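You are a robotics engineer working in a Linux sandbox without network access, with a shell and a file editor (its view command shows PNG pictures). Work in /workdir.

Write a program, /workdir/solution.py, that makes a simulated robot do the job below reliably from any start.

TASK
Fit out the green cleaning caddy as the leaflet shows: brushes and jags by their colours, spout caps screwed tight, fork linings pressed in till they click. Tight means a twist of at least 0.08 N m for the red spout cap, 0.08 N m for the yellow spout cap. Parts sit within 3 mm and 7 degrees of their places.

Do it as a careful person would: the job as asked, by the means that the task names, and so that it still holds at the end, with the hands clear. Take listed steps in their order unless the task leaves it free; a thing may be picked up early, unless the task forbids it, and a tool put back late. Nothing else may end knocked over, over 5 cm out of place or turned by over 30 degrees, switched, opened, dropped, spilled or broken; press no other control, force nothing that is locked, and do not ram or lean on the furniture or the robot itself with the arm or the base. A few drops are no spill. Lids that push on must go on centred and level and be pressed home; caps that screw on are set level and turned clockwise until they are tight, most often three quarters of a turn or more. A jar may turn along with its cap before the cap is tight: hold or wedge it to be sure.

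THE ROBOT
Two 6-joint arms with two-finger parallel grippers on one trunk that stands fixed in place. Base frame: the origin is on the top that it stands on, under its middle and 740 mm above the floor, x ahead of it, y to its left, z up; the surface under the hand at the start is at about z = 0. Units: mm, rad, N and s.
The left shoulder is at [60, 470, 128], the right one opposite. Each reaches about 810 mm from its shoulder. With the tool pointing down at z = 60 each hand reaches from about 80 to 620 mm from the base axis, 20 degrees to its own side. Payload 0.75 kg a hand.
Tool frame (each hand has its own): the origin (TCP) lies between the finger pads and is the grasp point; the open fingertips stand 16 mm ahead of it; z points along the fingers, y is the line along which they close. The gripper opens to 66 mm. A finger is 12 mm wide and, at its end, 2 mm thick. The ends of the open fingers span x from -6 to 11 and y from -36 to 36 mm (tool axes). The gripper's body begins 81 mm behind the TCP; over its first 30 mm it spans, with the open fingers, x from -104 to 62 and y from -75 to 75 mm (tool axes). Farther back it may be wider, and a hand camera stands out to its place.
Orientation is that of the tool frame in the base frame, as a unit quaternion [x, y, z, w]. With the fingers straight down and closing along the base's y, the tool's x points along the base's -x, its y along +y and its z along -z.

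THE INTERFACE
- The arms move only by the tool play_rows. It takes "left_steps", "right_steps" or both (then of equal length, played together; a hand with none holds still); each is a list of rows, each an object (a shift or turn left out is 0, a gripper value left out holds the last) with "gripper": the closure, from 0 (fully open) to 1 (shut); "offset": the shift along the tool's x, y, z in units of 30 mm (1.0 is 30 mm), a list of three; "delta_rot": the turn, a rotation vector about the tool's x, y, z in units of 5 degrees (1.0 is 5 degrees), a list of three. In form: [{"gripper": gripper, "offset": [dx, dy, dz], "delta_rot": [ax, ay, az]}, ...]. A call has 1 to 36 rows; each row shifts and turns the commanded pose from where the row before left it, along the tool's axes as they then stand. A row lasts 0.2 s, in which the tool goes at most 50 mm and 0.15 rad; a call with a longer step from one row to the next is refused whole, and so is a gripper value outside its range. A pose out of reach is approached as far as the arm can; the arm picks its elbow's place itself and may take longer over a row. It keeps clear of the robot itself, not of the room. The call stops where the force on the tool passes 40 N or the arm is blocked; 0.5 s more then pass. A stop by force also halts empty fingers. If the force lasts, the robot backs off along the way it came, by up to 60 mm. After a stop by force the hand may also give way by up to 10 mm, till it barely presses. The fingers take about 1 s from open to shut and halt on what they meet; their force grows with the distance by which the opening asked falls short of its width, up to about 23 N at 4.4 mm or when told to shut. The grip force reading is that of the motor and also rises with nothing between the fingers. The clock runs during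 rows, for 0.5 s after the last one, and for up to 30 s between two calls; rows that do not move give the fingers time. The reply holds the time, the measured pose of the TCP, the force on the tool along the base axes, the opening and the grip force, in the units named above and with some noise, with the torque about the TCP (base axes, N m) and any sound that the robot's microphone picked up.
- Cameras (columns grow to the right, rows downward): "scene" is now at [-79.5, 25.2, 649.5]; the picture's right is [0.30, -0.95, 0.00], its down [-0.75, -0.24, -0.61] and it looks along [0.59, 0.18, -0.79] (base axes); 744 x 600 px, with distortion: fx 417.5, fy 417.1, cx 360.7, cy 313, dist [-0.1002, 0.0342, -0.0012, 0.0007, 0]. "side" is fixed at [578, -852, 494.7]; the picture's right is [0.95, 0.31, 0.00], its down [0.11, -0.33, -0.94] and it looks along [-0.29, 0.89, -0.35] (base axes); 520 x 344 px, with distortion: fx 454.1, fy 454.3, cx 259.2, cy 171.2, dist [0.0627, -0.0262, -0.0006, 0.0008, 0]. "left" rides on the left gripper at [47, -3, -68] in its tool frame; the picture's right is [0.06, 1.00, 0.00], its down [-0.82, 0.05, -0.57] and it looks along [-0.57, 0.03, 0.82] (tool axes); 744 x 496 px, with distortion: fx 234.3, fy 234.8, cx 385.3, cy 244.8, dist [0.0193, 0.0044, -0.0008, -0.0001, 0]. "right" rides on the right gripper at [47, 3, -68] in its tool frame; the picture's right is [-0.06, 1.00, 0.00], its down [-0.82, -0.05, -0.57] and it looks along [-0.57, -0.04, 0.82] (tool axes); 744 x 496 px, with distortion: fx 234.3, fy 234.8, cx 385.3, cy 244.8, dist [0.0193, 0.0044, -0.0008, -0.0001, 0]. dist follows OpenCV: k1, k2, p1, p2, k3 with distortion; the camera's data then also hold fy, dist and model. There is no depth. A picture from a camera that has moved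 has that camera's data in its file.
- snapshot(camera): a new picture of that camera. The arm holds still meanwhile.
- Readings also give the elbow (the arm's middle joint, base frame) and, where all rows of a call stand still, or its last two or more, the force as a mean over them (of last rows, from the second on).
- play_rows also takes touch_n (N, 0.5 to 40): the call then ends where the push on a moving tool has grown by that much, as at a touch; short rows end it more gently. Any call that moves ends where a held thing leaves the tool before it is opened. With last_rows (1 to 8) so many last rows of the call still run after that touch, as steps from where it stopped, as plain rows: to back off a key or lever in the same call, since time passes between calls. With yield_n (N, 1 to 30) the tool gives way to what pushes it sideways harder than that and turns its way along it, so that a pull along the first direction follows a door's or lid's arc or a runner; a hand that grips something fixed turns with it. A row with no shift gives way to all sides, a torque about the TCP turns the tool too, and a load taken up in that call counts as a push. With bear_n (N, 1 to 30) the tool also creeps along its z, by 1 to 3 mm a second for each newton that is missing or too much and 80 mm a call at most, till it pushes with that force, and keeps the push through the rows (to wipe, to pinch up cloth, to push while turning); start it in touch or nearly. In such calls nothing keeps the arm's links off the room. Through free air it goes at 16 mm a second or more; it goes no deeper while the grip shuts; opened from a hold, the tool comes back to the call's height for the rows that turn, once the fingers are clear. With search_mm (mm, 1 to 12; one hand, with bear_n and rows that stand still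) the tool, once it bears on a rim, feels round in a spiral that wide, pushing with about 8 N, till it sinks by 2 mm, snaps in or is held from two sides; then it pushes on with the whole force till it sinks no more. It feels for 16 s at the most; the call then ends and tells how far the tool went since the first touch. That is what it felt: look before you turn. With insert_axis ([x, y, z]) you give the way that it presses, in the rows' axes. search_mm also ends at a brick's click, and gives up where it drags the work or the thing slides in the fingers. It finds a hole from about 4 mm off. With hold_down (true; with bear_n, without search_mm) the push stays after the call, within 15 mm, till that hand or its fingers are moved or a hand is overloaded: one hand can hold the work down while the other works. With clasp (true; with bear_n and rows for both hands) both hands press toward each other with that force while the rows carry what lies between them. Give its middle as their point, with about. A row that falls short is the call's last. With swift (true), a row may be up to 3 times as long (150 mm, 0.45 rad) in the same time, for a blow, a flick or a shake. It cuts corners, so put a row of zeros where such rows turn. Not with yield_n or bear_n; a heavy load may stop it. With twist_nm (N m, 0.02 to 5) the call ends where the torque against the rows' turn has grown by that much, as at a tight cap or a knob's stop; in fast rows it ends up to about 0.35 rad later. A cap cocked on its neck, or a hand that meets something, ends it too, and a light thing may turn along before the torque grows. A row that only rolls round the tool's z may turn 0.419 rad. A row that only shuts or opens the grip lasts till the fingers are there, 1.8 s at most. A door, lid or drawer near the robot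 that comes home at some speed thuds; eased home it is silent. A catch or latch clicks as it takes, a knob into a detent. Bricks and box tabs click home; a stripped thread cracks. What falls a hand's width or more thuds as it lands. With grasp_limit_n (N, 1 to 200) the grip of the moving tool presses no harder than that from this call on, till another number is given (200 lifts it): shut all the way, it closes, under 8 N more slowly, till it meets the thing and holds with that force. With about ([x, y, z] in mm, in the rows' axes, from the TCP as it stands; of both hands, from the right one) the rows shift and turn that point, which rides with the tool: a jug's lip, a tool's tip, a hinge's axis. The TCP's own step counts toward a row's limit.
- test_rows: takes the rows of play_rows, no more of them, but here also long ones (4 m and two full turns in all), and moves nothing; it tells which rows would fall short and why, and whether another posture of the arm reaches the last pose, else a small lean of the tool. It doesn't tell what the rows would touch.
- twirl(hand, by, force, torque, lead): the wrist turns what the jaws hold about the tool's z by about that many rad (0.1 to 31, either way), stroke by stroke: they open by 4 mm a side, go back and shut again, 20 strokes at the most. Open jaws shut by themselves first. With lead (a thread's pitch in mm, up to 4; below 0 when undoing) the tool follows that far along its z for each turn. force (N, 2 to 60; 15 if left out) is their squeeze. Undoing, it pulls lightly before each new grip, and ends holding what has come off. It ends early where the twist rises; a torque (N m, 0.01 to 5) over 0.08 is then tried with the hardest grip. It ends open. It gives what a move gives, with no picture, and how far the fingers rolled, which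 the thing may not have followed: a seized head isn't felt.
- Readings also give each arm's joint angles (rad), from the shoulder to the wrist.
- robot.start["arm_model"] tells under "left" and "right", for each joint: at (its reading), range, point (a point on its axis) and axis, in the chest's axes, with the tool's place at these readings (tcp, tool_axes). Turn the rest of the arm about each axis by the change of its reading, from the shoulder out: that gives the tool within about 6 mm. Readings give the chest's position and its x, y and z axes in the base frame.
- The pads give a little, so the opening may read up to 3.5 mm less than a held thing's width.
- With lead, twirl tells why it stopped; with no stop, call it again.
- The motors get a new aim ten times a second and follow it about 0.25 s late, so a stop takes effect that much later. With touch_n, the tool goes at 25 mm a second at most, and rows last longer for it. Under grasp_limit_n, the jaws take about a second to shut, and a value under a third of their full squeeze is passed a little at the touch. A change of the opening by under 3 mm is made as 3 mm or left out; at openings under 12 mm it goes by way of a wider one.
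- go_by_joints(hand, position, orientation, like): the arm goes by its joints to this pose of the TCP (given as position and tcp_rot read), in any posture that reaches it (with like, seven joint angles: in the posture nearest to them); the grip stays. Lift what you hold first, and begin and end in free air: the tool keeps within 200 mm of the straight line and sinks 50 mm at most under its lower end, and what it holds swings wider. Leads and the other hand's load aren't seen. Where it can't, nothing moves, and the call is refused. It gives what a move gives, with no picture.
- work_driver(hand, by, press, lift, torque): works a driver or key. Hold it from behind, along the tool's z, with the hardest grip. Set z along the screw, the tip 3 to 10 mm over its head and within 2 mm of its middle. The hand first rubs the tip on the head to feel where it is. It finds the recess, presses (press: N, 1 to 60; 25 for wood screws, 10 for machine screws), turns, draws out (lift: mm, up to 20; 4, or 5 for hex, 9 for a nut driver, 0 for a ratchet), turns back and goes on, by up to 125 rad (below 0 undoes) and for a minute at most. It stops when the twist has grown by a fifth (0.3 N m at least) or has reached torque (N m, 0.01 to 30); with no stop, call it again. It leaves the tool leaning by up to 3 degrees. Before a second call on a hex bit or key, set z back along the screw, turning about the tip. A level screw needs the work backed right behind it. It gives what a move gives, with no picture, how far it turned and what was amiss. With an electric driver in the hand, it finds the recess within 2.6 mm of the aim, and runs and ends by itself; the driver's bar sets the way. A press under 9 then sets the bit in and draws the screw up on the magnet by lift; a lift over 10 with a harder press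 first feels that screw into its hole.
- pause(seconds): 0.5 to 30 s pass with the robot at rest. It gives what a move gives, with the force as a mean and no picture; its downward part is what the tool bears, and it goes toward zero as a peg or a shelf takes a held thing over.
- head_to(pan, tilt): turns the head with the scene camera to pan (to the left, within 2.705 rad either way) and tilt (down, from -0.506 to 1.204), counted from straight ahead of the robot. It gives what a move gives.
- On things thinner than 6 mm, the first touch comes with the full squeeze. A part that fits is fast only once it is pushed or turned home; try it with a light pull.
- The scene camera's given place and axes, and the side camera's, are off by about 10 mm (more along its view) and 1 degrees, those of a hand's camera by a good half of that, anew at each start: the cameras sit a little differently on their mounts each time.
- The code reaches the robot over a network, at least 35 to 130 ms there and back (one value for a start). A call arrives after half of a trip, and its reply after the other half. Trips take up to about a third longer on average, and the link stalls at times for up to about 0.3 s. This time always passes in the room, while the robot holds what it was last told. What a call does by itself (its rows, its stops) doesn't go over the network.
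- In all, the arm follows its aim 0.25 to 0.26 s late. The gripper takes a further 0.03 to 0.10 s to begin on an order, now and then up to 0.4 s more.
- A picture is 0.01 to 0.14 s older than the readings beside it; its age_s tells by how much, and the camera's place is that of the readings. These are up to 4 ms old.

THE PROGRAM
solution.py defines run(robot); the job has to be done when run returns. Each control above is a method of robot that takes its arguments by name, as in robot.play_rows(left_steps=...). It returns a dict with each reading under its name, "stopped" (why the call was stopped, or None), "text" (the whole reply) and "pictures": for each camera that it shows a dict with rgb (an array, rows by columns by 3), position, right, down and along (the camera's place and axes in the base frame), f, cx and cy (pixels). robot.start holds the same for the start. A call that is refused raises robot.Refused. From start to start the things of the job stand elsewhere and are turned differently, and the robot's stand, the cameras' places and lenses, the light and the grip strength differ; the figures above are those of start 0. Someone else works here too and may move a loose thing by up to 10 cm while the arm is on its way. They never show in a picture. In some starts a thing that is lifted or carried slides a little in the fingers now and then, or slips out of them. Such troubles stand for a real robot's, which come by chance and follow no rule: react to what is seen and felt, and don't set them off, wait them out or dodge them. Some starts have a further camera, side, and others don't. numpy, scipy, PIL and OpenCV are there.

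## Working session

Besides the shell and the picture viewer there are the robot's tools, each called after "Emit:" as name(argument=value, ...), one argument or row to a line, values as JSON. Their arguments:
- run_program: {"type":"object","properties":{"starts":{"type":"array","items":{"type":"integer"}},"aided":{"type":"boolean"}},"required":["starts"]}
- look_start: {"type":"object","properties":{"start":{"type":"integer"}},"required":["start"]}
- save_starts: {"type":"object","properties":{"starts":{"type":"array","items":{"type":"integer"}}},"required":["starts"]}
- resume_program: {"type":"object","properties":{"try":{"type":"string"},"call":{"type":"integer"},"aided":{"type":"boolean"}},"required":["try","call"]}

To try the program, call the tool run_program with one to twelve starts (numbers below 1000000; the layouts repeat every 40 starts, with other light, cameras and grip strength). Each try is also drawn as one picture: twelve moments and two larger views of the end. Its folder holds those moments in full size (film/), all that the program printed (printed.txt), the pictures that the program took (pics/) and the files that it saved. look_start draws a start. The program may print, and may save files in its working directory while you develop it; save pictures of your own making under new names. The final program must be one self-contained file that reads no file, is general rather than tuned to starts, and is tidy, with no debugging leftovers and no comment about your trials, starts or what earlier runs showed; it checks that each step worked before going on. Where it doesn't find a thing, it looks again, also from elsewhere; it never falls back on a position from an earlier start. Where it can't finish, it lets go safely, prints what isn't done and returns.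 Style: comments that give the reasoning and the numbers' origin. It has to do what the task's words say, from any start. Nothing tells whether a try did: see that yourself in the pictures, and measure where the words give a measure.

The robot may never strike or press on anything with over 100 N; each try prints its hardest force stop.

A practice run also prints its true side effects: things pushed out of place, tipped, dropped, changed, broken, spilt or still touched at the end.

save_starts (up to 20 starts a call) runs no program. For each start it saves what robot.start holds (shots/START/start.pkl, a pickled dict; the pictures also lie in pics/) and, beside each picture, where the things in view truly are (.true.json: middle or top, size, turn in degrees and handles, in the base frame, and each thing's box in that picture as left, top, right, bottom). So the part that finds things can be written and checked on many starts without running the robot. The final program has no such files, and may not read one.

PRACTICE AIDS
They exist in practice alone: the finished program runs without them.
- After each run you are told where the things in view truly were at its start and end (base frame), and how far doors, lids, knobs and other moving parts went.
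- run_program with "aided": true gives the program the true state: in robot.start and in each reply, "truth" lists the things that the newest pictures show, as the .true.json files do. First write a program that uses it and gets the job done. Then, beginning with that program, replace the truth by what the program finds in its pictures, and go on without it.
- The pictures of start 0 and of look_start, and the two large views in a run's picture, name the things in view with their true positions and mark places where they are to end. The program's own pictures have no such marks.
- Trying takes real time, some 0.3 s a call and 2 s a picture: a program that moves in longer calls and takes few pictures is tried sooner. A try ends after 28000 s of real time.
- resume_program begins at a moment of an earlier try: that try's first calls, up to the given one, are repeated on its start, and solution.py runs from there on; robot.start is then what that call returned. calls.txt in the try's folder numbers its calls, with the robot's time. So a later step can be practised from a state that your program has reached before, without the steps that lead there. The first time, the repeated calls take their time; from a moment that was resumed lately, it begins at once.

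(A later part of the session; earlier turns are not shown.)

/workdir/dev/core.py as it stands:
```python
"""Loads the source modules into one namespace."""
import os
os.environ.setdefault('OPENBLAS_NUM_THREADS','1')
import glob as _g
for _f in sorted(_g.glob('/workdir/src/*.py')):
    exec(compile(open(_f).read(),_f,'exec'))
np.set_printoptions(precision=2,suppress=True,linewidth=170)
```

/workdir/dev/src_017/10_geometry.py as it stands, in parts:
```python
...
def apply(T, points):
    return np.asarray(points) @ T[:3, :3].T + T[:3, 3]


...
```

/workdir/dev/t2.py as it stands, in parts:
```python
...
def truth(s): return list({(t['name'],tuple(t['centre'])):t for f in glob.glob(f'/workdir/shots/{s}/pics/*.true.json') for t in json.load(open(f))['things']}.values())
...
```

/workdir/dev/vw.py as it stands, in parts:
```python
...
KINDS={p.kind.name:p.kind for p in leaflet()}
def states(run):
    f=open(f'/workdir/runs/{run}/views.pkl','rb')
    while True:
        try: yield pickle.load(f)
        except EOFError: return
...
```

```bash
cd /workdir; cat src/20_kinematics.py src/40_hand.py src/45_models.py src/47_kinds.py
```

```text
# ======================================================================================
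# The arms' kinematics. Joint angles are those of the right arm; the left one reads its
# waist and its two rolls with the opposite sign. Lengths are those of robot.start["arm_model"].
# ======================================================================================

HANDS = ("left", "right")
SHOULDER = {"left": np.array([60.0, 470.0, 128.0]), "right": np.array([60.0, -470.0, 128.0])}
JOINT_SIGNS = {"left": np.array([-1, 1, 1, -1, 1, -1]), "right": np.ones(6)}
# Toward the middle, a waist is held back at 1.34 rad, where the arm would meet the trunk.
JOINT_RANGE = {hand: np.array([waist, (-1.815, 1.222), (0.035, 3.107), (-3.054, 3.054), (-1.833, 2.199), (-3.054, 3.054)])
               for hand, waist in (("left", (-1.34, 2.0)), ("right", (-2.0, 1.34)))}
UPPER_ARM, FOREARM, HAND = np.array([59.55, 0.0, 300.0]), 300.0, 199.8
JOINT_STIFFNESS = np.array([90, 240, 240, 95, 100, 10])  # N m per rad, from the force readings while pressing
DOWN = rot_y(np.pi)  # the tool's orientation with the fingers straight down


def spins(axis, angles):
    """Rotation matrices about a coordinate axis (1 for y, 2 for z) for an array of angles."""
    R = np.zeros(np.shape(angles) + (3, 3))
    i, j = (axis + 1) % 3, (axis + 2) % 3
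    R[..., axis, axis] = 1
    R[..., i, i] = R[..., j, j] = np.cos(angles)
    R[..., j, i] = np.sin(angles)
    R[..., i, j] = -R[..., j, i]
    return R


def chain(hand, q):
    """Elbow, wrist and the tool's pose for joint angles q (any number of them at once)."""
    q = np.moveaxis(np.asarray(q, float), -1, 0)
    R = spins(2, q[0]) @ spins(1, q[1])
    elbow = SHOULDER[hand] + R @ UPPER_ARM
    R = R @ spins(1, q[2])
    wrist = elbow + FOREARM * R[..., 2]
    tool = np.zeros(q.shape[1:] + (4, 4))
    tool[..., :3, :3] = R @ spins(2, q[3]) @ spins(1, q[4]) @ spins(2, q[5])
    tool[..., :3, 3] = wrist + HAND * tool[..., :3, 2]
    tool[..., 3, 3] = 1
    return elbow, wrist, tool


def forward(hand, q):
    return chain(hand, q)[2]


def inverse(hand, tool):
    """Joint angles for tool poses, elbow up and wrist bent as at the start; NaN out of reach."""
    wrist = tool[..., :3, 3] - HAND * tool[..., :3, 2] - SHOULDER[hand]
    out, up = np.hypot(wrist[..., 0], wrist[..., 1]), wrist[..., 2]
    upper, kink = np.linalg.norm(UPPER_ARM), np.arctan2(UPPER_ARM[0], UPPER_ARM[2])
    with np.errstate(invalid="ignore"):
        bend = np.arccos((out ** 2 + up ** 2 - upper ** 2 - FOREARM ** 2) / (2 * upper * FOREARM))
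    waist = np.arctan2(wrist[..., 1], wrist[..., 0])
    shoulder = np.arctan2(out, up) - np.arctan2(FOREARM * np.sin(bend), upper + FOREARM * np.cos(bend)) - kink
    M = np.swapaxes(spins(2, waist) @ spins(1, shoulder + bend + kink), -1, -2) @ tool[..., :3, :3]
    return np.stack([waist, shoulder, bend + kink, np.arctan2(M[..., 1, 2], M[..., 0, 2]),
                     np.arccos(np.clip(M[..., 2, 2], -1, 1)), np.arctan2(M[..., 2, 1], -M[..., 2, 0])], -1)


def in_range(hand, q, margin):
    with np.errstate(invalid="ignore"):
        return ((q > JOINT_RANGE[hand][:, 0] + margin) & (q < JOINT_RANGE[hand][:, 1] - margin)).all(-1)


def jacobian(hand, q):
    """Shift and turn of the tool per rad of each joint."""
    tools = forward(hand, q + np.vstack([np.zeros(6), np.eye(6) * 1e-5]))
    return np.array([difference(T, tools[0]) for T in tools[1:]]).T / 1e-5


def lead(q, heading):
    """How far the motors' aim must lie ahead for the joints to come to rest at q.

    The shoulder and elbow sag with the lever of the weight beyond them, and every joint stops
    short by its friction when it comes from one side (heading, -1 to 1). The numbers are fitted
    to the readings after free moves; what is left scatters by 2 to 3 mrad.
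    """
    elbow, wrist, tool = chain("left", np.r_[0.0, q[1:]])
    weight = 0.25 * elbow[0] + 0.5 * wrist[0] + 0.25 * tool[0, 3]
    on_shoulder, on_elbow = (weight - SHOULDER["left"][0]) / 1000, (weight - elbow[0]) / 1000
    sag = np.array([0, 35 * on_shoulder, 25 * on_elbow, 0, 0, 0])
    friction = np.array([2.5, 2 + 28 * abs(on_shoulder), 7, 2.7, 3.3, 2.5])
    return (friction * heading - sag) / 1000
# ======================================================================================
# The gripper's shape, measured in the hand cameras' pictures (tool frame)
# ======================================================================================

FULL_OPENING = 66.0


class Setback(Exception):
    """A step did not come off; the job looks again and has another go at it."""


def finger_lines(width):
    """Stretches of the fingers' outline as their own camera sees it, y counted out from the pad."""
    stretches = [((14.56, 15.5, -15), (8.38, 1.8, 16), -0.45, 0.93), ((8.04, 0, 16.08), (-1.56, 0, 16.19), 0.15, 0.85),
                 ((-1.56, 0, 16.19), (-21.69, 5.56, -40), 0.05, 1.1), ((-8.89, 19.85, -30), (-0.15, 9.75, -5), -0.2, 0.2),
                 ((3.11, 1.87, -5), (10.19, 6.34, -43.7), 0.65, 0.93)]
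    marks = []
    for side in (1, -1):
        for a, b, *ends in stretches:
            points = np.add(a, np.outer(ends[::side], np.subtract(b, a))) + (0, width / 2, 0)
            marks.append(Mark(points * (1, side, 1), (0.57, 0, -0.82)))
    return Solid([box((0, 1), (0, 1), (-300, -299))], marks, spacing=1.0)


@functools.lru_cache(maxsize=None)
def fingers(width):
    """Both fingers, a little generous, for what they hide in a picture."""
    blade = [(9, 0, 17), (-2, 0, 17), (9, 2.5, 17), (-2, 2.5, 17), (22, 25, -45), (26, 5, -45), (-24, 5, -45), (-22, 25, -45)]
    root = list(itertools.product((-26, 30), (5, 32), (-40, -66)))
    return Solid([Piece(np.add(corners, (0, width / 2, 0)) * (1, side, 1))
                  for corners in (blade, root) for side in (1, -1)], spacing=50)


@functools.lru_cache(maxsize=None)
def gripper(width):
    """The whole hand up to the wrist. Its body is given 3 mm more than it has, its fingers none."""
    blade = [(8.5, 0, 16), (-2, 0, 16), (8.5, 2.3, 16), (-2, 2.3, 16), (23, 27, -45), (29, 6, -45), (-24, 6, -45), (-21, 27, -45)]
    root = list(itertools.product((-24, 29), (6, 28), (-45, -70)))
    jaws = [Piece(np.add(corners, (0, width / 2, 0)) * (1, side, 1)) for corners in (blade, root) for side in (1, -1)]
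    rail, motor = box((-24, 28), (-78, 78), (-67, -103)), box((-60, 25), (-23, 23), (-82, -165))
    cameras = [box((25, 66), (-10, 10), (-66, -95)), box((-115, -57), (-28, 28), (-89, -141))]
    return Solid(jaws + [rail, motor, box((-40, 40), (-40, 40), (-150, -240))] + cameras)
# ======================================================================================
# The shapes of the job, fitted to close pictures from the hand cameras. A part's origin is
# the middle of its foot and its z points up when it is in its place.
# ======================================================================================

MAT = 12.0  # the mat's top over the table
DECK = 42.0  # the caddy's deck over the table
END_TOP, PIN_TOP = 62.1, 62.5  # the tops of the caddy's two end blocks and of the guide's pin


def caddy_shape():
    """The caddy in its own frame: origin on the table under its middle, y along it, label at -x."""
    pieces = [box((-72, 72), (-150, 150), (MAT, DECK), "green"), lathe([(2.7, DECK), (2.7, PIN_TOP)], "pale", (42, 45), 12)]
    marks = [rectangle((-32, 75), (57.2, 106.2), DECK), rectangle((-30, -102), (35.2, 35.2), DECK),
             rectangle((38, -40), (45.2, 45.2), DECK), ring(25.6, DECK, (-36, -28), 48), ring(4.4, DECK, (42, 105), 16)]
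    for side in (1, -1):
        pieces.append(box((-74.6, 74.6), (145.2 * side, 178.6 * side), (MAT, END_TOP), "green", bevel=2.5))
        pieces.append(box((71.7 * side, 74.9 * side), (-150, 150), (MAT, 48.9), "green"))
        marks.append(rectangle((0, 162 * side), (70.8, 16.8), END_TOP))
    return Solid(pieces, [Mark(points, EZ) for points in marks], rounded=True)


def block_shape():
    bands = (("blue", -52.5, -17.5), ("yellow", -17.5, 17.5), ("red", 17.5, 52.5))
    marks = [Mark(ring(2.75, 40, (x, y), 12), EZ) for x in (-15, 15) for y in (-35, 0, 35)]
    for y in (-17.5, 17.5):
        marks += [Mark([(-28, y, z), (28, y, z)], EZ * (z - 20)) for z in (0, 40)]
        marks += [Mark([(x, y, 0), (x, y, 40)], EX * x) for x in (-28, 28)]
    return Solid([box((-28, 28), ys, (0, 40), colour) for colour, *ys in bands], marks)


def tin_shape():
    return Solid([lathe([(25, 0), (25, 22)], "pale", sides=36), lathe([(25.1, 22), (25.1, 30)], "blue", sides=36)],
                 [Mark(ring(19.5, 30, sides=36), EZ, "pale")] +
                 [Mark(ring(25.1, 22, sides=36)[[k - 1, k]], rot_z((k - 0.5) * np.pi / 18)[:3, 0]) for k in range(36)])


def guide_shape():
    return Solid([lathe([(8.85, 0), (9.45, 4), (9.85, 11.9), (4.55, 30)], "brass")],
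                 [Mark(ring(3.1, 30, sides=16), EZ, "black"), Mark(ring(3.1, 0, sides=16), -EZ, "black")])


def bottle_shape(colour, half, shoulder, top, label_half, bands):
    """A square bottle with the same bands (colour, from, to) on all four sides."""
    marks = [Mark(ring(7.8, top), EZ)]
    for quarter in range(4):
        R = rot_z(quarter * np.pi / 2)
        for band, low, high in bands:
            corners = [(half, -label_half, low), (half, label_half, low), (half, label_half, high), (half, -label_half, high)]
            marks.append(Mark(apply(R, corners), R[:3, 0], band))
    return Solid([box((-half, half), (-half, half), (0, shoulder), colour, bevel=3.2),
                  lathe([(9.7, shoulder - 1), (9.7, top)], colour)], marks, rounded=True)


def cap_shape(colour):
    return Solid([lathe([(13.45, 0), (13.45, 17.4)], colour), lathe([(7, 17.4), (3.9, 23)], colour, sides=16),
                  lathe([(3.9, 23), (1.95, 40)], colour, sides=12)], [Mark(ring(11, 0), -EZ)])


def rod_shape(colour, neck, neck_top, head, head_top, tip, metal):
    """A jag or a brush: a stem, a coloured collar, a neck and a head."""
    return Solid([lathe([(2.3, 0), (2.3, 14)], "brass", sides=12), lathe([(4.5, 14), (4.5, 25.7)], colour, sides=16),
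                  lathe([(neck, 25.7), (neck, neck_top)], "brass", sides=8),
                  lathe([(head, neck_top), (head, head_top), (0.5, tip)], metal, sides=16)], spacing=1.5)


def handle_shape():
    return Solid([lathe([(3.9, 0), (3.9, 21.2)], "brass", sides=12), lathe([(7.9, 21.2), (8.9, 29.6), (8.4, 41)], "walnut"),
                  lathe([(8.4, 41), (12, 62), (12, 97), (8, 110)], "walnut")])


def fork_shape():
    def plate(*corners):
        return prism([(side * x, z) for x, z in corners for side in (1, -1)], (-8, 8), "black")
    horns = [box((25.9 * side, 42 * side), (-8, 8), (107.7, 140), "black") for side in (1, -1)]
    return Solid([plate((35, 0), (35, 45.5), (26.9, 70)), plate((26.9, 70), (42, 100), (42, 107.7))] + horns)


def lining_shape():
    pieces = []
    for side in (1, -1):
        half = [(0, 8.6), (25.1 * side, 8.6), (25.1 * side, 43.2), (19.1 * side, 43.2), (0, 19.1)]
        pieces += [prism(half, (-12.5, 12.5), "orange"), box((-25.1, 25.1), (9 * side, 12.5 * side), (0, 8.6), "orange")]
    return Solid(pieces)


def leaflet_shape(ys):
    return Solid([prism([(198, 0), (204, 0), (367, 266), (361, 266)], ys)])


CADDY = caddy_shape()
# What stands fast round the caddy, in the caddy's frame: what things may rest on, and the rest.
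TABLE = Solid([box((-420, 440), (-1300, 432), (-60, 0))])
MAT_SHAPE = Solid([box((-113.4, 194), (-429, 428), (0, MAT))])
RACK_SOCKETS = [(145, y, 18.5) for y in range(-140, 141, 56)]  # where the foot of a part in a holder stands
FORK_SOCKETS, HANDLE_SOCKET = [(135, 235, 15), (135, 305, 15)], (100, -395, 16)
HOLDERS = [Solid([box((134, 156), (-160, 160), (0, 31.5))]), Solid([box((87, 114), (-408.5, -382), (0, 38))]),
           Solid([box((x - 44.5, x + 44.5), (y - 16, y + 16), (0, 38)) for x, y, _ in FORK_SOCKETS])]
LEAFLETS = [leaflet_shape((-215, 215)), leaflet_shape((-1100, -620))]
OTHER_KIT = Solid([box((-120, 200), (-1200, -442), (0, MAT)), box((-110, 190), (-1200, -477), (MAT, 110))])
WALLS = Solid([box((-700, 600), (453, 600), (-50, 900)), box((495, 600), (-1300, 600), (-50, 900))])
UNSEEN = Solid([box((-330, 440), (-470, 432), (0, 100)), box((85, 185), (217, 323), (0, 160)), box((81, 120), (-414, -376), (0, 130))])
# The robot's own head post and the feet of its arms, in the base frame, with the berth that it gives them.
ROBOT_PARTS = [Solid([lathe([(55, 0), (55, 100)], sides=12),
                      Piece(np.vstack([ring(28, 100, sides=12), ring(28, 700, (-90, 0), 12)]))])]
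ROBOT_PARTS += [Solid([lathe([(108, 0), (108, 22)], at=shoulder[:2], sides=12), lathe([(88, 22), (78, 180)], at=shoulder[:2], sides=12)])
                for shoulder in SHOULDER.values()]
# ======================================================================================
# The kinds of part: how they can lie, how they can be held, and where each one belongs
# ======================================================================================

ROUND = 24  # a round part counts as having this many equal turns
UPRIGHT, ON_SIDE, UPSIDE_DOWN, FLAT = np.eye(4), rot_y(90 * DEG), rot_y(180 * DEG), rot_x(90 * DEG)

# The pads meet a part at `point`, closing along `axis`. `pad` is the spot of the pads that
# lies there, in the tool's frame; they carry best at their middle, 6 mm from their ends.
Pinch = collections.namedtuple("Pinch", "point axis width cost pad", defaults=(0.0, (3, 0, 10)))
NOT_TO_FIT = 6.0  # the cost of a pinch that will only do to get a part out of a corner


class Kind:
    """`rests` are the ways it may be found, and `parks` those in which it is safe to put it down.

    `key` is the colour that gives it away; it may stand `sunk` deep in one of the holders' `sockets`.
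    The jaws come at it `spare` mm wider than it is. A `slender` part swings easily in the fingers.
    """

    def __init__(self, name, solid, symmetry, key, parks, rests, pinches, sockets=(), sunk=0.0, slender=False):
        self.name, self.solid, self.key, self.sockets, self.sunk, self.slender = name, solid, key, sockets, sunk, slender
        self.spare = 14.0 if slender else 22.0
        self.drop = 4.0 if slender else 0.0  # how far it may slide down its hole by itself
        self.parks, self.rests, self.pinches = parks, parks + rests, pinches
        self.turns = np.array([rot_z(2 * np.pi * k / symmetry) for k in range(symmetry)])

    def yawed(self, rest):
        """The rest at every 15 degrees of yaw that makes a difference."""
        count = ROUND // len(self.turns) if abs(rest[2, 2]) > 0.99 else ROUND
        return [rot_z(2 * np.pi * k / ROUND) @ rest for k in range(count)]

    def laid(self, orientation, xy, level):
        """The pose with this orientation that has its middle over xy and rests on a level."""
        middle = apply(orientation, self.solid.centre)
        foot = apply(orientation, self.solid.corners)[:, 2].min()
        return shift(xy[0] - middle[0], xy[1] - middle[1], level - foot) @ orientation

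    def spun_like(self, pose, other):
        """The pose turned about the part's own axis, as far as its symmetry allows, to be most like another."""
        M, pitch = pose[:3, :3].T @ other[:3, :3], 2 * np.pi / len(self.turns)
        angle = np.arctan2(M[1, 0] - M[0, 1], M[0, 0] + M[1, 1])
        return pose @ rot_z(angle if len(self.turns) == ROUND else round(angle / pitch) * pitch)

    def key_area(self):
        """The key colour's area in a picture: on average a body shows a quarter of its surface."""
        keyed = self.solid.skin[2] == COLOURS.index(self.key)
        return keyed.sum() / 600 * sum(piece.hull.area for piece in self.solid.pieces) / 4

    def key_heights(self):
        """How high over its support the key colour may show; heights close together count as one."""
        points, _, colours = self.solid.skin
        keyed = points[colours == COLOURS.index(self.key)]
        heights = sorted(np.percentile(apply(self.laid(rest, (0, 0), 0), keyed)[:, 2], 65) for rest in self.rests)
        return heights[:1] + heights[-1:] if heights[-1] - heights[0] > 20 else [np.mean(heights)]

    def grasps(self):
        """Pinches from every 15 degrees round the closing line that leave the hand clear of the part."""
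        grasps = []
        for pinch in self.pinches:
            across = turn(swing(EY, pinch.axis)) @ DOWN
            flips = (0, np.pi) if len(self.turns) == 1 or pinch.axis[2] else (0,)  # else a turn of the part does it
            tools = np.array([shift(*pinch.point) @ across @ rot_y(lean) @ rot_z(flip) @ inv(shift(*pinch.pad))
                              for lean in np.arange(24) * 15 * DEG for flip in flips])
            clear = gripper(pinch.width + 4).gaps(tools, [(self.solid, np.eye(4))], 5) > 0.7
            grasps += [Grasp(tool, pinch) for tool in tools[clear]]
        return grasps


Grasp = collections.namedtuple("Grasp", "tool pinch")  # the tool's pose in the part's frame


def bottle_kind(name, colour, key, half, shoulder, top, label_half, bands):
    pinches = [Pinch((0, 0, shoulder * 0.5), EY, 2 * half), Pinch((0, 0, shoulder * 0.75), EY, 2 * half, 0.2),
               Pinch((0, 0, 12), EY, 2 * half, 2.0), Pinch((0, 0, shoulder - 8), EY, 2 * half, 1.5)]
    pinches += [Pinch((0, 0, top - 6), rot_z(angle * DEG)[:3, 1], 19.4, 3.0) for angle in (0, 30, 60)]
    return Kind(name, bottle_shape(colour, half, shoulder, top, label_half, bands), 4, key, [UPRIGHT, ON_SIDE], [], pinches)


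def cap_kind(colour):
    pinches = [Pinch((0, 0, 10), EY, 26.7), Pinch((0, 0, 25), EY, 7.4, NOT_TO_FIT, (3, 0, 13))]
    return Kind(colour + " cap", cap_shape(colour), ROUND, colour, [UPRIGHT, ON_SIDE], [rot_y(117 * DEG)], pinches)


def rod_kind(colour, name, head, solid):
    # Only pads that cover most of the collar keep a rod from swinging when its foot is pushed.
    pinches = [Pinch((0, 0, 20), EY, 9.0, 0.0, (3, 0, 12)), Pinch((0, 0, 20), EY, 9.0, 1.5, (3, 0, 14)),
               Pinch((0, 0, 45), EY, 2 * head, NOT_TO_FIT, (3, 0, 13))]
    return Kind(f"{colour} {name}", solid, ROUND, colour, [rot_y(88 * DEG)], [], pinches, RACK_SOCKETS, 14, slender=True)


BLOCK = Kind("tip block", block_shape(), 1, "yellow", [UPRIGHT, FLAT, inv(FLAT)], [ON_SIDE, inv(ON_SIDE), UPSIDE_DOWN],
             [Pinch((0, 0, 32), EX, 56), Pinch((0, 0, 20), EX, 56, 0.3), Pinch((0, 0, 20), EZ, 40, 0.3),
              Pinch((0, 26, 32), EX, 56, 4.0), Pinch((0, -26, 32), EX, 56, 4.0)])
GUIDE = Kind("brass guide", guide_shape(), ROUND, "brass", [UPRIGHT, rot_y(102 * DEG)], [rot_y(87 * DEG)],
             [Pinch((0, 0, 11), EY, 19.6), Pinch((0, 0, 14), EY, 19.6, 2.0, (3, 0, 14))])
TIN = Kind("patch tin", tin_shape(), ROUND, "blue", [UPRIGHT, ON_SIDE], [UPSIDE_DOWN],
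           [Pinch((0, 0, 24), EY, 50.2), Pinch((0, 0, 15), EY, 50, 0.2)])
JAGS = {colour: rod_kind(colour, "jag", head, rod_shape(colour, 2, 36.4, head, 53, 57, "brass"))
        for colour, head in (("red", 2.5), ("yellow", 3.2), ("blue", 4.4))}
BRUSHES = {colour: rod_kind(colour, "brush", head, rod_shape(colour, 0.9, 32, head, 73.5, 75, "copper"))
           for colour, head in (("red", 2.7), ("yellow", 3.5), ("blue", 4.3))}
SOLVENT = bottle_kind("solvent bottle", "brown", "brown", 22, 72.8, 86, 17, (("pale", 30.8, 49.9), ("red", 49.9, 56)))
OIL = bottle_kind("oil bottle", "pale", "yellow", 17, 66.3, 80, 13, (("yellow", 46.8, 51.5),))
RED_CAP, YELLOW_CAP = cap_kind("red"), cap_kind("yellow")
HANDLE = Kind("rod handle", handle_shape(), ROUND, "walnut", [ON_SIDE], [],
              [Pinch((0, 0, 69), EY, 24), Pinch((0, 0, 85), EY, 24, 0.6)], [HANDLE_SOCKET], 22)
FORK = Kind("fork", fork_shape(), 2, "black", [FLAT], [UPRIGHT],
            [Pinch((0, 0, z), EY, 16, (z - 62) / 40) for z in (62, 76, 83, 90)] + [Pinch((0, 0, 70), EX, 54, 1.0)],
            FORK_SOCKETS, 23)
LINING = Kind("fork lining", lining_shape(), 2, "orange", [UPRIGHT, FLAT], [ON_SIDE, UPSIDE_DOWN],
              [Pinch((0, 0, 14), EY, 25), Pinch((0, 0, 21), EX, 50.2), Pinch((0, 0, 32), EX, 50.2, 0.6)])

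# A place is a pose in its host's frame. The host is the caddy (None) or the part in an earlier
# place, and `depth` is how far the part travels in it.
Place = collections.namedtuple("Place", "name kind host pose depth fix", defaults=(None,))


def leaflet():
    """The places in the leaflet's order."""
    yield Place("tip block", BLOCK, None, shift(-32, 75, DECK - 20), 20)
    yield Place("brass guide", GUIDE, None, shift(42, 45, DECK), PIN_TOP - DECK)
    yield Place("patch tin", TIN, None, shift(-36, -28, DECK - 14), 14)
    for row, kinds in ((-15, JAGS), (15, BRUSHES)):
        for y, colour in ((35, "red"), (0, "yellow"), (-35, "blue")):
            yield Place(kinds[colour].name, kinds[colour], "tip block", shift(row, y, 26.2), 13.8)
    yield Place("solvent bottle", SOLVENT, None, shift(38, -40, DECK - 24), 24)
    yield Place("oil bottle", OIL, None, shift(-30, -102, DECK - 24), 24)
    yield Place("red cap", RED_CAP, "solvent bottle", shift(0, 0, 78.8), 7.2, "screw")
    yield Place("yellow cap", YELLOW_CAP, "oil bottle", shift(0, 0, 72.8), 7.2, "screw")
    yield Place("rod handle", HANDLE, None, shift(42, 105, DECK - 22), 22)
    for name, y in (("left fork", 162), ("right fork", -162)):
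        yield Place(name, FORK, None, shift(0, y, END_TOP - 42), 42)
    for side in ("left", "right"):
        yield Place(side + " lining", LINING, side + " fork", shift(0, 0, 100), 31.4, "click")


CAP_PITCH = 3.0  # mm a turn
CAP_TWIST = 0.18  # N m: the 0.08 asked for, and as much again for the wrist's friction
```

View /workdir/start0/pics/000_scene.png

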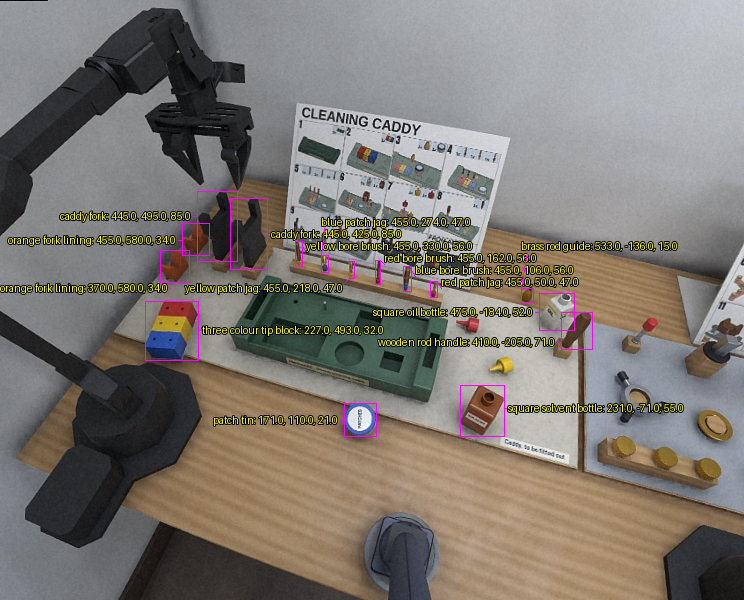

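```bash
cd /workdir; cat dev/t2.py dev/vw.py dev/g3.py dev/i1.py; cat dev/tab.py; ls runs | tail -15
```

```text
"""planner on the true layouts"""
from core import *
import time,sys,types,json,glob,rec,live,core
NAMES={'three colour tip block':BLOCK,'patch tin':TIN,'brass rod guide':GUIDE,'wooden rod handle':HANDLE,'caddy fork':FORK,'orange fork lining':LINING,'square solvent bottle':SOLVENT,'square oil bottle':OIL,'red spout cap':RED_CAP,'yellow spout cap':YELLOW_CAP}
for c in JAGS: NAMES[c+' bore brush']=BRUSHES[c];NAMES[c+' patch jag']=JAGS[c]
def truth(s): return list({(t['name'],tuple(t['centre'])):t for f in glob.glob(f'/workdir/shots/{s}/pics/*.true.json') for t in json.load(open(f))['things']}.values())
def caddy_of(s): return shift(310,190+min(t['centre'][1] for t in truth(s) if t['name']=='caddy fork')-425,0)
def world_of(s):
    C=caddy_of(s);A={h:Arm(rec.Replay('016_start40'),h) for h in HANDS};W=World(types.SimpleNamespace(caddy=C,arms=A),list(leaflet()));W.surveyed=True
    for t in truth(s):
        k=NAMES[t['name']];p=next(p for p in W.parts if p.kind is k and p.pose is None)
        R=rot_z(t['yaw']*DEG)@(rot_z(np.pi/2) if k in(BLOCK,FORK,LINING) else np.eye(4))
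        if t['tilt']>45: R=R@(FLAT if k is LINING else ON_SIDE)
        p.pose=shift(*(t['centre']-apply(R,k.solid.centre)))@R
    for k,xy in((RED_CAP,(60,-240)),(YELLOW_CAP,(10,-290)),(LINING,(170,400))):
        for p in W.parts:
            if p.kind is k and p.pose is None: p.pose=C@k.laid(rot_z(s)@(FLAT if k is LINING else ON_SIDE),xy,12)
    return W,A
def desc(T): return '(%d,%d,%d t%d)'%(*T[:3,3],np.degrees(angle_between(T[:3,2],-EZ)))
if __name__=='__main__':
  for s in map(int,sys.argv[1:]):
    W,A=world_of(s);done={};t0=time.time();tr=0
    def home(h): A[h].q=inverse(h,shift(330,SHOULDER[h][1],280)@DOWN)
    for pl in W.places:
        part=next(p for p in W.parts if p.kind is pl.kind and p.place is None);goal=(done[pl.host].pose if pl.host else W.caddy)@pl.pose;t=time.time();o=[]
        try:
            for n in range(5):
                plan=Plan(W,A,part,pl,goal);pk=plan.pick()
                if pk is None:
                    h=plan.hindrance()
                    if h is None: raise Setback('no grasp')
                    p2=Plan(W,A,h);pk=p2.pick();pk.arm.grip,pk.arm.pinch=inv(pk.grasp.tool),pk.grasp.pinch;h.pose=p2.destination(pk.arm)[0];o.append('moved '+h.kind.name);continue
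                tot,arm,g,tool,op=pk
                r=route(W,arm,backed_off(tool),gripper(op));arm.grip,arm.pinch=inv(g.tool),g.pinch
                dest,fin=plan.destination(arm)
                arm.q=inverse(arm.hand,raised(tool,part.kind.sunk+18))
                body=Solid(gripper(g.pinch.width).pieces+part.kind.solid.moved(inv(g.tool)).pieces)
                r2=route(W,arm,raised(dest,pl.depth+9 if fin else 20)@g.tool,body,[part])
                o.append('%s%s>%s c%.1f z%d'%(arm.hand[0],desc(tool),desc(dest@g.tool),tot,g.pinch.point[2]))
                part.pose=dest;arm.q=inverse(arm.hand,backed_off(dest@g.tool))
                if arm.hand=='right': home('right')
                if fin: break
        except Setback as e: o.append('FAIL '+str(e));home('left')
        part.pose=goal;part.place=pl;done[pl.name]=part
        if len(sys.argv)<3 or 'FAIL' in o[-1] or len(o)>2: print(s,pl.name,' | '.join(o),'%.1fs'%(time.time()-t),flush=True)
from viz import *
import types,rec,pickle,core
KINDS={p.kind.name:p.kind for p in leaflet()}
def states(run):
    f=open(f'/workdir/runs/{run}/views.pkl','rb')
    while True:
        try: yield pickle.load(f)
        except EOFError: return
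def views(run,test=lambda d:True):
    A={h:types.SimpleNamespace(hand=h) for h in HANDS};D={d['k']:d for d in states(run) if test(d)}
    for k,(n,a,r) in enumerate(rec.records(run)):
        if k not in D: continue
        d=D[k];v=View(rec.decode(r)['pictures'][d['hand']])
        v.__dict__.update(d);v.arm=A[d['hand']];v.blockers=[(fingers(round(v.width)),inv(v.mount))];v.run=run;v.state=d
        yield v
def pose_in(v,name):
    if v.held==name: return v.tool@v.grip
    L=[P for n,P,_ in v.parts if n==name and P is not None]
    return min(L,key=lambda P:np.linalg.norm(P[:3,3]-v.tool[:3,3])) if L else None
def others(v,name=None):
    P0=pose_in(v,name) if name else None
    return [(KINDS[n].solid,P) for n,P,_ in v.parts if P is not None and P is not P0]+([(KINDS[v.held].solid,v.tool@v.grip)] if v.held and v.held!=name else [])
def job_at(run,k):
    """a Job as it was at the last picture up to call k"""
    import live
    d=[d for d in states(run) if d['k']<=k][-1];r=rec.Replay(run);r.n=d['k'];r.truth=d['truth'];core.ROBOT[0]=r;core.load_truth(int(run.split('start')[1]))
    job=core.Job(r);S=core.Survey(job.arms,d['first']);S.x=d['x'];S.adopt(S.x);W=job.world=core.World(S,list(core.leaflet()));W.surveyed=True
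    PL={p.name:p for p in W.places}
    for p,(n,P,pl) in zip(W.parts,d['parts']):
        p.pose=P;p.place=PL.get(pl)
        if pl: job.fitted[pl]=p
    for h,a in d['arms'].items():
        A=job.arms[h];A.q,A.mount,A.width,A.grip,A.taken,A.trim=a['q'],a['mount'],a['width'],a['grip'],a['taken'],a['trim']
        A.held=None if a['held'] is None else W.parts[a['held']];A.pinch=a['pinch'] and core.Pinch(*a['pinch'])
    job.PL=PL
    return job
def view_at(job,run,k):
    v=next(views(run,lambda d:d['k']==k));v.arm=job.arms[v.hand];return job.world.prepare(v)
"""usage: g3.py 0171:192 ... overlay of all known parts; optional goal overlay"""
from vw import *
ims=[];L=[];z=float(os.environ.get('Z',1));n=int(os.environ.get('N',2));W=int(os.environ.get('PW',1200))
for a in sys.argv[1:]:
    run,ks=a.split(':');ks=list(map(int,ks.split(',')));run=run[:3]+'_start'+run[3:]
    have=[d['k'] for d in states(run)];ks=[max(h for h in have if h<=k) for k in ks]
    for v in views(run,lambda d:d['k'] in ks):
        o=[Outline(v,KINDS[v.held].solid,v.tool@v.grip)] if v.held else []
        o+=[Outline(v,KINDS[nm].solid,P,[t for t in others(v) if t[1] is not P],150) for nm,P,pl in v.parts if P is not None]
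        w,h=W/n/z,W/1.5/n/z;cy=248 if z<1 else 190
        ims.append(draw(v,outlines=o,f=z,crop=(372-w/2,cy-h/2,372+w/2,cy+h/2),g=.55));L.append('%s %d'%(run[:3]+run[9:],v.k))
mont(ims,n,'a',L)
from vw import *
import sys
ims=[]
for run,k in (('017_start1',192),('017_start2',454),('017_start5',446)):
    job=job_at(run,k);v=view_at(job,run,k);W=job.world;pl=job.PL['solvent bottle'];part=next(p for p in W.parts if p.kind is pl.kind)
    goal=pl.kind.spun_like(job.goal(pl),part.pose)
    for lean,re in ((0.04,(8,6,4,3)),(0.04,(4,3)),(0.012,(6,4,3))):
        m=W.rate(part,[v],goal,lean,re,250);print(run,lean,re,'%.2f'%m.score,core.vtext(difference(m.pose,goal)))
    o=Outline(v,pl.kind.solid,goal,W.obstacles([part]),400)
    ims.append(draw(v,outlines=[o],f=400,crop='auto',g=.55,pad=10))
mont(ims,3,'a',['']*3)
import json,glob,collections
for s in range(40):
    seen={}
    for f in glob.glob(f'shots/{s}/pics/*.true.json'):
        for t in json.load(open(f))['things']: seen[(t['name'],tuple(t['centre']))]=t
    sh=[t['centre'][1] for k,t in seen.items() if k[0]=='caddy fork']; sh=min(sh)-425
    o=[]
    for n,a in(('square solvent bottle','S'),('square oil bottle','O'),('patch tin','T'),('brass rod guide','G'),('orange fork lining','L'),('wooden rod handle','H')):
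        for k,t in seen.items():
            if k[0]==n: o.append('%s(%d,%d,%d y%d t%d)'%(a,*t['centre'],t['yaw'],t['tilt']) if a!='H' else 'H%d'%t['centre'][1])
    print(s,sh,' '.join(o))
016_start49
016_start53
016_start60
016_start71
016_start72
017_start0
017_start1
017_start2
017_start3
017_start4
017_start5
017_start6
017_start7
017_start8
017_start9
```

```bash
cd /workdir; python3 dev/tab.py
```

```text
0 0.0 S(231,-71,55 y-107 t0) O(475,-184,52 y-140 t0) T(171,110,21 y17 t16) G(533,-136,15 y-124 t0) L(455,580,34 y-90 t0) L(370,580,34 y-90 t0) H-205
1 0.0 S(446,-69,55 y20 t0) O(600,-129,17 y-8 t90) T(209,-72,27 y-18 t0) G(326,-163,27 y-84 t0) L(488,573,25 y41 t90) L(383,561,25 y103 t90) H-205
2 0.0 S(480,-13,55 y94 t0) O(196,-91,52 y173 t0) T(476,-163,27 y45 t0) G(206,27,27 y-168 t0) L(514,559,22 y0 t98) L(351,520,25 y138 t90) H-205
3 50.0 S(101,160,22 y-106 t90) O(566,-51,17 y64 t90) T(211,-109,27 y84 t0) G(500,-60,27 y0 t0) L(404,642,25 y112 t90) L(334,571,25 y-7 t90) H-155
4 0.0 S(468,-175,55 y-76 t0) O(527,-52,40 y-173 t0) T(208,-161,27 y114 t0) G(393,-55,27 y171 t0) L(475,573,25 y100 t90) L(364,559,25 y86 t90) H-205
5 0.0 S(442,-20,55 y-54 t0) O(261,-75,52 y44 t0) T(167,2,15 y-84 t0) G(369,-185,27 y-149 t0) L(475,592,25 y-48 t90) L(328,599,25 y111 t90) H-205
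6 0.0 S(552,-127,43 y163 t0) O(319,-212,52 y-107 t0) T(197,-83,27 y-153 t0) G(413,70,27 y150 t0) L(455,580,34 y-90 t0) L(392,542,25 y-115 t90) H-205
7 0.0 S(390,-45,55 y0 t0) O(584,-133,17 y-106 t90) T(172,-130,21 y33 t16) G(255,-182,27 y-105 t0) L(456,609,25 y76 t90) L(369,537,25 y72 t90) H-205
8 50.0 S(317,-53,55 y39 t0) O(209,-30,52 y177 t0) T(166,41,15 y-29 t0) G(339,-158,27 y180 t0) L(480,652,25 y44 t90) L(370,630,34 y-90 t0) H-155
9 0.0 S(443,-14,55 y71 t0) O(403,-150,52 y162 t0) T(172,67,21 y54 t16) G(232,-42,27 y38 t0) L(455,580,34 y-90 t0) L(370,580,34 y-90 t0) H-205
10 0.0 S(481,-93,55 y-118 t0) O(594,-131,17 y-66 t90) T(263,-192,27 y59 t0) G(379,-98,27 y-50 t0) L(492,565,25 y-60 t90) L(331,601,25 y96 t90) H-205
11 0.0 S(533,-131,43 y1 t0) O(166,-138,40 y-59 t0) T(446,-33,27 y67 t0) G(414,-146,27 y-33 t0) L(488,584,25 y-49 t90) L(364,602,25 y74 t90) H-205
12 50.0 S(595,30,25 y-9 t86) O(169,-114,40 y112 t0) T(172,14,21 y-133 t16) G(200,-67,27 y76 t0) L(489,621,25 y40 t90) L(370,630,34 y-90 t0) H-155
13 -50.0 S(583,-215,22 y151 t90) O(201,-127,52 y146 t0) T(168,175,15 y-145 t0) G(466,-262,27 y-99 t0) L(489,542,25 y-29 t90) L(429,515,25 y-18 t90) H-255
14 100.0 S(335,-73,55 y-96 t0) O(197,76,52 y-125 t0) T(174,287,21 y4 t17) G(389,3,27 y-28 t0) L(499,674,25 y-39 t90) L(406,698,25 y25 t90) H-105
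15 0.0 S(378,-36,55 y-33 t0) O(198,-156,52 y119 t0) T(200,-78,27 y128 t0) G(446,-46,27 y-28 t0) L(479,562,25 y170 t90) L(370,580,34 y-90 t0) H-205
16 0.0 S(594,-204,22 y148 t90) O(248,-211,52 y-14 t0) T(183,-119,23 y-43 t24) G(539,-63,8 y113 t102) L(473,558,25 y108 t90) L(351,554,25 y61 t90) H-205
17 0.0 S(579,-226,22 y-7 t90) O(211,-109,52 y-170 t0) T(544,-69,15 y-26 t0) G(225,-182,27 y-67 t0) L(512,600,23 y0 t72) L(372,560,25 y67 t90) H-205
18 -50.0 S(536,-119,43 y-110 t0) O(489,-211,52 y-10 t0) T(180,1,22 y-157 t21) G(461,-78,27 y-71 t0) L(476,521,25 y113 t90) L(370,530,34 y-90 t0) H-255
19 0.0 S(581,-219,22 y111 t90) O(240,-164,52 y-51 t0) T(426,-65,27 y-112 t0) G(368,-22,27 y176 t0) L(445,579,25 y-117 t90) L(346,558,25 y33 t90) H-205
20 100.0 S(409,36,55 y-5 t0) O(480,-64,52 y89 t0) T(166,143,15 y2 t0) G(498,56,27 y179 t0) L(433,660,25 y152 t90) L(370,680,34 y-90 t0) H-105
21 50.0 S(593,-68,22 y172 t90) O(417,-63,52 y35 t0) T(172,-53,21 y102 t16) G(347,-137,27 y-136 t0) L(443,651,25 y59 t90) L(360,572,25 y-49 t90) H-155
22 -50.0 S(209,-109,55 y97 t0) O(533,-125,40 y-90 t0) T(183,3,23 y-14 t24) G(302,-121,27 y119 t0) L(493,548,25 y-14 t90) L(413,548,25 y-118 t90) H-255
23 0.0 S(457,-93,55 y-102 t0) O(114,-4,17 y77 t90) T(166,-143,15 y177 t0) G(516,-155,15 y77 t0) L(455,580,34 y-90 t0) L(354,536,25 y-118 t90) H-205
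24 0.0 S(474,-63,55 y147 t0) O(549,-138,40 y63 t0) T(182,-108,23 y67 t22) G(311,-207,27 y36 t0) L(502,574,25 y2 t90) L(335,510,25 y1 t90) H-205
25 100.0 S(260,-56,55 y131 t0) O(399,-48,52 y-122 t0) T(218,60,27 y103 t0) G(551,50,15 y46 t0) L(455,680,34 y-90 t0) L(370,680,34 y-90 t0) H-105
26 100.0 S(414,47,55 y-168 t0) O(540,34,40 y-158 t0) T(170,255,21 y-63 t15) G(213,25,27 y-21 t0) L(361,665,25 y-44 t90) H-105
27 0.0 S(466,-65,55 y14 t0) O(435,-1,52 y-50 t0) T(187,-126,25 y75 t30) G(491,7,27 y-81 t0) L(471,558,25 y-164 t90) L(338,524,25 y155 t90) H-205
28 100.0 S(531,-100,43 y95 t0) O(478,66,52 y173 t0) T(226,-38,27 y23 t0) G(323,-19,27 y97 t0) L(475,687,25 y65 t90) L(329,688,25 y22 t90) H-105
29 100.0 S(285,-64,55 y6 t0) O(474,-50,52 y-146 t0) T(544,-47,15 y-88 t0) G(167,166,15 y167 t0) L(488,699,25 y84 t90) L(332,628,25 y179 t90) H-105
30 0.0 S(577,-72,22 y129 t90) O(275,-59,52 y123 t0) T(181,98,23 y-89 t22) G(314,-146,27 y37 t0) L(479,582,25 y133 t90) L(370,580,34 y-90 t0) H-205
31 0.0 S(307,-50,55 y-73 t0) O(237,-130,52 y61 t0) T(167,-6,15 y156 t0) G(453,-82,27 y-85 t0) L(475,541,25 y-119 t90) L(370,580,34 y-90 t0) H-205
32 0.0 S(232,-161,55 y-138 t0) O(467,-203,52 y93 t0) T(543,-157,15 y165 t0) G(518,-50,15 y92 t0) L(455,580,34 y-90 t0) L(370,580,34 y-90 t0) H-205
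33 100.0 S(129,188,22 y-180 t90) O(463,-101,52 y-127 t0) T(221,-98,27 y-104 t0) G(548,13,15 y-21 t0) L(455,680,34 y-90 t0) L(340,662,25 y-68 t90) H-105
34 100.0 S(575,-77,22 y-156 t90) O(479,11,52 y-81 t0) T(216,40,27 y111 t0) G(215,-105,27 y167 t0) L(455,680,34 y-90 t0) L(362,643,25 y-56 t90) H-105
35 0.0 S(97,-153,22 y-35 t90) O(282,-177,52 y178 t0) T(179,53,22 y18 t20) G(538,-105,15 y24 t0) L(455,580,34 y-90 t0) L(370,580,34 y-90 t0) H-205
36 -50.0 S(503,-250,55 y111 t0) O(545,-127,40 y-112 t0) T(218,-252,27 y135 t0) G(494,-157,27 y-78 t0) L(501,531,25 y30 t90) L(408,538,25 y42 t90) H-255
37 0.0 S(496,-140,55 y-64 t0) O(538,-72,40 y-19 t0) T(176,125,22 y5 t18) G(236,-18,27 y18 t0) L(455,580,34 y-90 t0) L(370,580,34 y-90 t0) H-205
38 100.0 S(586,77,25 y-90 t87) O(470,-61,52 y-112 t0) T(232,-42,27 y-63 t0) G(166,91,9 y82 t90) L(359,656,25 y-17 t90) H-105
39 100.0 S(128,-17,22 y179 t90) O(479,-68,52 y-87 t0) T(255,-40,27 y-108 t0) G(444,21,27 y49 t0) L(476,709,25 y81 t90) L(345,694,25 y46 t90) H-105
```

```bash
cd /workdir/dev; (python3 t2.py $(seq 0 19) > /tmp/t2a.txt 2>&1 &) ; python3 t2.py $(seq 20 39) > /tmp/t2b.txt 2>&1; sleep 20; cat /tmp/t2a.txt /tmp/t2b.txt | grep FAIL | cut -c1-200
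```

```text
1 tip block FAIL no grasp 0.1s
1 oil bottle FAIL no grasp 0.7s
3 solvent bottle FAIL no grasp 0.8s
3 oil bottle FAIL no grasp 0.7s
10 oil bottle FAIL no grasp 0.0s
12 solvent bottle FAIL no grasp 0.1s
13 solvent bottle r(566,-205,29 t29)>(115,194,62 t59) c5.4 z54 | FAIL there is no clear way 2.9s
13 left lining FAIL no grasp 0.0s
14 right lining FAIL no grasp 0.0s
16 brass guide FAIL no grasp 0.4s
17 solvent bottle FAIL no grasp 0.9s
17 left lining FAIL no grasp 0.0s
22 left lining FAIL no grasp 0.0s
22 right lining FAIL there is no clear way 3.2s
23 oil bottle FAIL no grasp 0.0s
24 left lining FAIL no grasp 0.0s
28 right lining FAIL no grasp 0.0s
30 solvent bottle FAIL no grasp 0.1s
33 solvent bottle FAIL no grasp 0.6s
36 left lining l(493,526,32 t29)>(317,422,31 t29) c14.7 z21 | FAIL there is no clear way 3.3s
36 right lining l(401,532,32 t29)>(317,422,31 t29) c13.7 z21 | FAIL there is no clear way 3.9s
38 solvent bottle FAIL no grasp 0.1s
39 solvent bottle FAIL no grasp 0.7s
39 right lining FAIL no grasp 0.0s
```

```bash
cd /workdir; sed -n 1,305p src/10_geometry.py | grep -n "def \|^class " ; sed -n '/^class Solid/,/^def box/p' src/10_geometry.py | sed -n '/def gaps/,/^$/p'; cat dev/ed.py
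```

```text
23:def unit(v):
28:def shift(x=0.0, y=0.0, z=0.0):
34:def turn(rotvec):
40:def rot_x(angle):
44:def rot_y(angle):
48:def rot_z(angle):
52:def step(v):
59:def unstep(T):
63:def inv(T):
70:def apply(T, points):
74:def nudged(T, v):
81:def difference(A, B):
86:def apart(A, B):
92:def angle_between(a, b):
96:def swing(a, b):
101:class Piece:
104:    def __init__(self, corners, colour=None):
113:    def distance(self, points):
118:    def fences(self):
124:    def gap(self, poses, other):
126:        def beyond(fences, corners):
131:    def hides(self, eye, points, margin):
141:    def top(self, xy, pose):
148:    def scatter(self, spacing):
158:    def edges(self):
168:def box(xs, ys, zs, colour=None, bevel=0.0):
176:def prism(outline, ys, colour=None):
181:def ring(radius, z, at=(0, 0), sides=24):
187:def lathe(profile, colour=None, at=(0, 0), sides=24):
192:def rectangle(centre, size, z):
197:class Mark:
200:    def __init__(self, points, normal, colour=None):
203:    def covers(self, points):
207:    def edges(self):
216:class Solid:
223:    def __init__(self, pieces, marks=(), spacing=2.0, rounded=False):
231:    def edges(self):
251:    def distance(self, points):
255:    def skin(self):
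267:    def hides(self, eye, points, margin):
277:    def seen_from(self, eye):
285:    def moved(self, pose):
288:    def gaps(self, poses, obstacles, cap):
    def gaps(self, poses, obstacles, cap):
        """For each pose, the least distance to some (solid, pose) pairs; exact only from -1 to cap."""
        gap = np.full(len(poses), float(cap))
        centres = np.array([(*piece.centre, 1) for piece in self.pieces])
        radii = np.array([piece.radius for piece in self.pieces])
        middles = (poses @ np.r_[self.centre, 1])[:, :3]
        for solid, at in obstacles:
            close = np.linalg.norm(middles - apply(at, solid.centre), axis=1) < self.radius + solid.radius + cap
            close = np.flatnonzero(close & (gap > -1))
            local = inv(at) @ poses[close]
            spheres = np.swapaxes(local @ centres.T, 1, 2)[..., :3]
            for other in solid.pieces if len(close) else ():
                least = other.distance(spheres) - radii
                for k in np.flatnonzero(least.min(0) < cap):
                    near = (least[:, k] < gap[close]) & (gap[close] > -1)
                    if near.any():
                        gap[close[near]] = np.minimum(gap[close[near]], self.pieces[k].gap(local[near], other))
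        return gap
import glob
def sub(f,a,b):
    f=glob.glob('/workdir/src/%s*.py'%f)[0];s=open(f).read();assert s.count(a)==1,(f,s.count(a),a);open(f,'w').write(s.replace(a,b))
def between(f,a,z,b):
    """replace from a up to (not including) z"""
    f=glob.glob('/workdir/src/%s*.py'%f)[0];s=open(f).read();assert s.count(a)==1,(f,s.count(a),a);i=s.index(a);j=s.index(z,i+1) if z else len(s);open(f,'w').write(s[:i]+b+s[j:])
```

```bash
cd /workdir/dev; cat > p1.py <<'E'
from vw import *
import t2
for s in (1,2,3,4,5,7,9):
    run='017_start%d'%s
    d=[d for d in states(run) if d['k']<110][-1]
    T={(t['name']):t for t in t2.truth(s)}
    for n,P,pl in d['parts']:
        if P is not None and (abs(P[2,2])<0.9 or 'cap' in n):
            m=apply(P,KINDS[n].solid.centre)
            print(s,n,m.round(),'z',P[:3,2].round(2),'az %.0f'%np.degrees(np.arctan2(P[1,2],P[0,2])),'xaz %.0f'%np.degrees(np.arctan2(P[1,0],P[0,0])),[ (t['centre'],t['yaw'],t['tilt']) for t in t2.truth(s) if np.linalg.norm(t['centre']-m)<15])
E
python3 p1.py
```

```text
1 oil bottle [ 608. -122.   16.] z [ 0.96  0.29 -0.02] az 17 xaz 177 [([600.0, -129.0, 17.0], -8.0, 90)]
1 red cap [388. -37.  24.] z [ 0.72 -0.69 -0.01] az -44 xaz 146 []
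1 yellow cap [ 430. -143.   24.] z [-0.27  0.96  0.01] az 106 xaz 120 []
1 fork lining [381. 565.  25.] z [-0.6  0.8 -0. ] az 127 xaz -143 [([383.0, 561.0, 25.0], 103.0, 90)]
1 fork lining [485. 579.  22.] z [ 0.41  0.91 -0.  ] az 66 xaz 156 [([488.0, 573.0, 25.0], 41.0, 90)]
2 red cap [393. -99.  24.] z [ 0.85 -0.53  0.01] az -32 xaz -34 []
2 yellow cap [ 337. -223.   25.] z [ 0.62 -0.78  0.01] az -51 xaz -47 []
2 fork lining [346. 518.  24.] z [-0.96  0.29  0.  ] az 163 xaz -107 [([351.0, 520.0, 25.0], 138.0, 90)]
2 fork lining [509. 557.  21.] z [ 0.4   0.91 -0.13] az 66 xaz 154 [([514.0, 559.0, 22.0], 0.0, 98)]
3 tip block [111. 279.  54.] z [-0.7  -0.71 -0.  ] az -135 xaz -45 []
3 solvent bottle [ 98. 163.  23.] z [-0.96  0.29 -0.03] az 163 xaz -18 [([101.0, 160.0, 22.0], -106.0, 90)]
3 oil bottle [568. -47.  15.] z [ 0.91 -0.42 -0.02] az -25 xaz 167 [([566.0, -51.0, 17.0], 64.0, 90)]
3 red cap [351.  30.  24.] z [-0.28  0.96  0.01] az 106 xaz 114 []
3 yellow cap [334. -84.  24.] z [-0.82  0.58 -0.03] az 145 xaz -30 []
3 fork lining [333. 575.  24.] z [ 0.96  0.28 -0.01] az 16 xaz 106 [([334.0, 571.0, 25.0], -7.0, 90)]
3 fork lining [403. 645.  24.] z [-0.7   0.72 -0.  ] az 134 xaz -136 [([404.0, 642.0, 25.0], 112.0, 90)]
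4 red cap [331. -47.  25.] z [-0.68 -0.73  0.01] az -133 xaz -110 []
4 yellow cap [ 363. -162.   25.] z [-0.09 -1.    0.  ] az -95 xaz -64 []
4 fork lining [357. 564.  23.] z [-0.35  0.93 -0.01] az 111 xaz -159 [([364.0, 559.0, 25.0], 86.0, 90)]
4 fork lining [468. 579.  23.] z [-0.59  0.8   0.  ] az 126 xaz -144 [([475.0, 573.0, 25.0], 100.0, 90)]
5 red cap [343. -71.  25.] z [ 0.94  0.33 -0.01] az 19 xaz 165 []
5 yellow cap [ 391. -113.   26.] z [-0.62  0.79  0.01] az 128 xaz 129 []
5 fork lining [473. 589.  25.] z [ 0.92 -0.38 -0.01] az -22 xaz 68 [([475.0, 592.0, 25.0], -48.0, 90)]
5 fork lining [326. 596.  25.] z [-0.71  0.7  -0.  ] az 135 xaz -135 [([328.0, 599.0, 25.0], 111.0, 90)]
7 oil bottle [ 580. -129.   17.] z [ 0.96 -0.26 -0.02] az -15 xaz 170 [([584.0, -133.0, 17.0], -106.0, 90)]
7 red cap [ 393. -114.   25.] z [-0.27  0.96  0.  ] az 106 xaz 80 []
7 yellow cap [ 362. -207.   24.] z [0.85 0.53 0.02] az 32 xaz 29 []
7 fork lining [361. 539.  25.] z [-0.03  1.   -0.01] az 92 xaz -178 [([369.0, 537.0, 25.0], 72.0, 90)]
7 fork lining [448. 612.  23.] z [ 0.09  1.   -0.  ] az 85 xaz 175 [([456.0, 609.0, 25.0], 76.0, 90)]
9 red cap [383. -76.  26.] z [ 0.77  0.63 -0.01] az 39 xaz -147 []
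9 yellow cap [ 353. -161.   26.] z [-0.09 -1.    0.01] az -95 xaz -101 []
```

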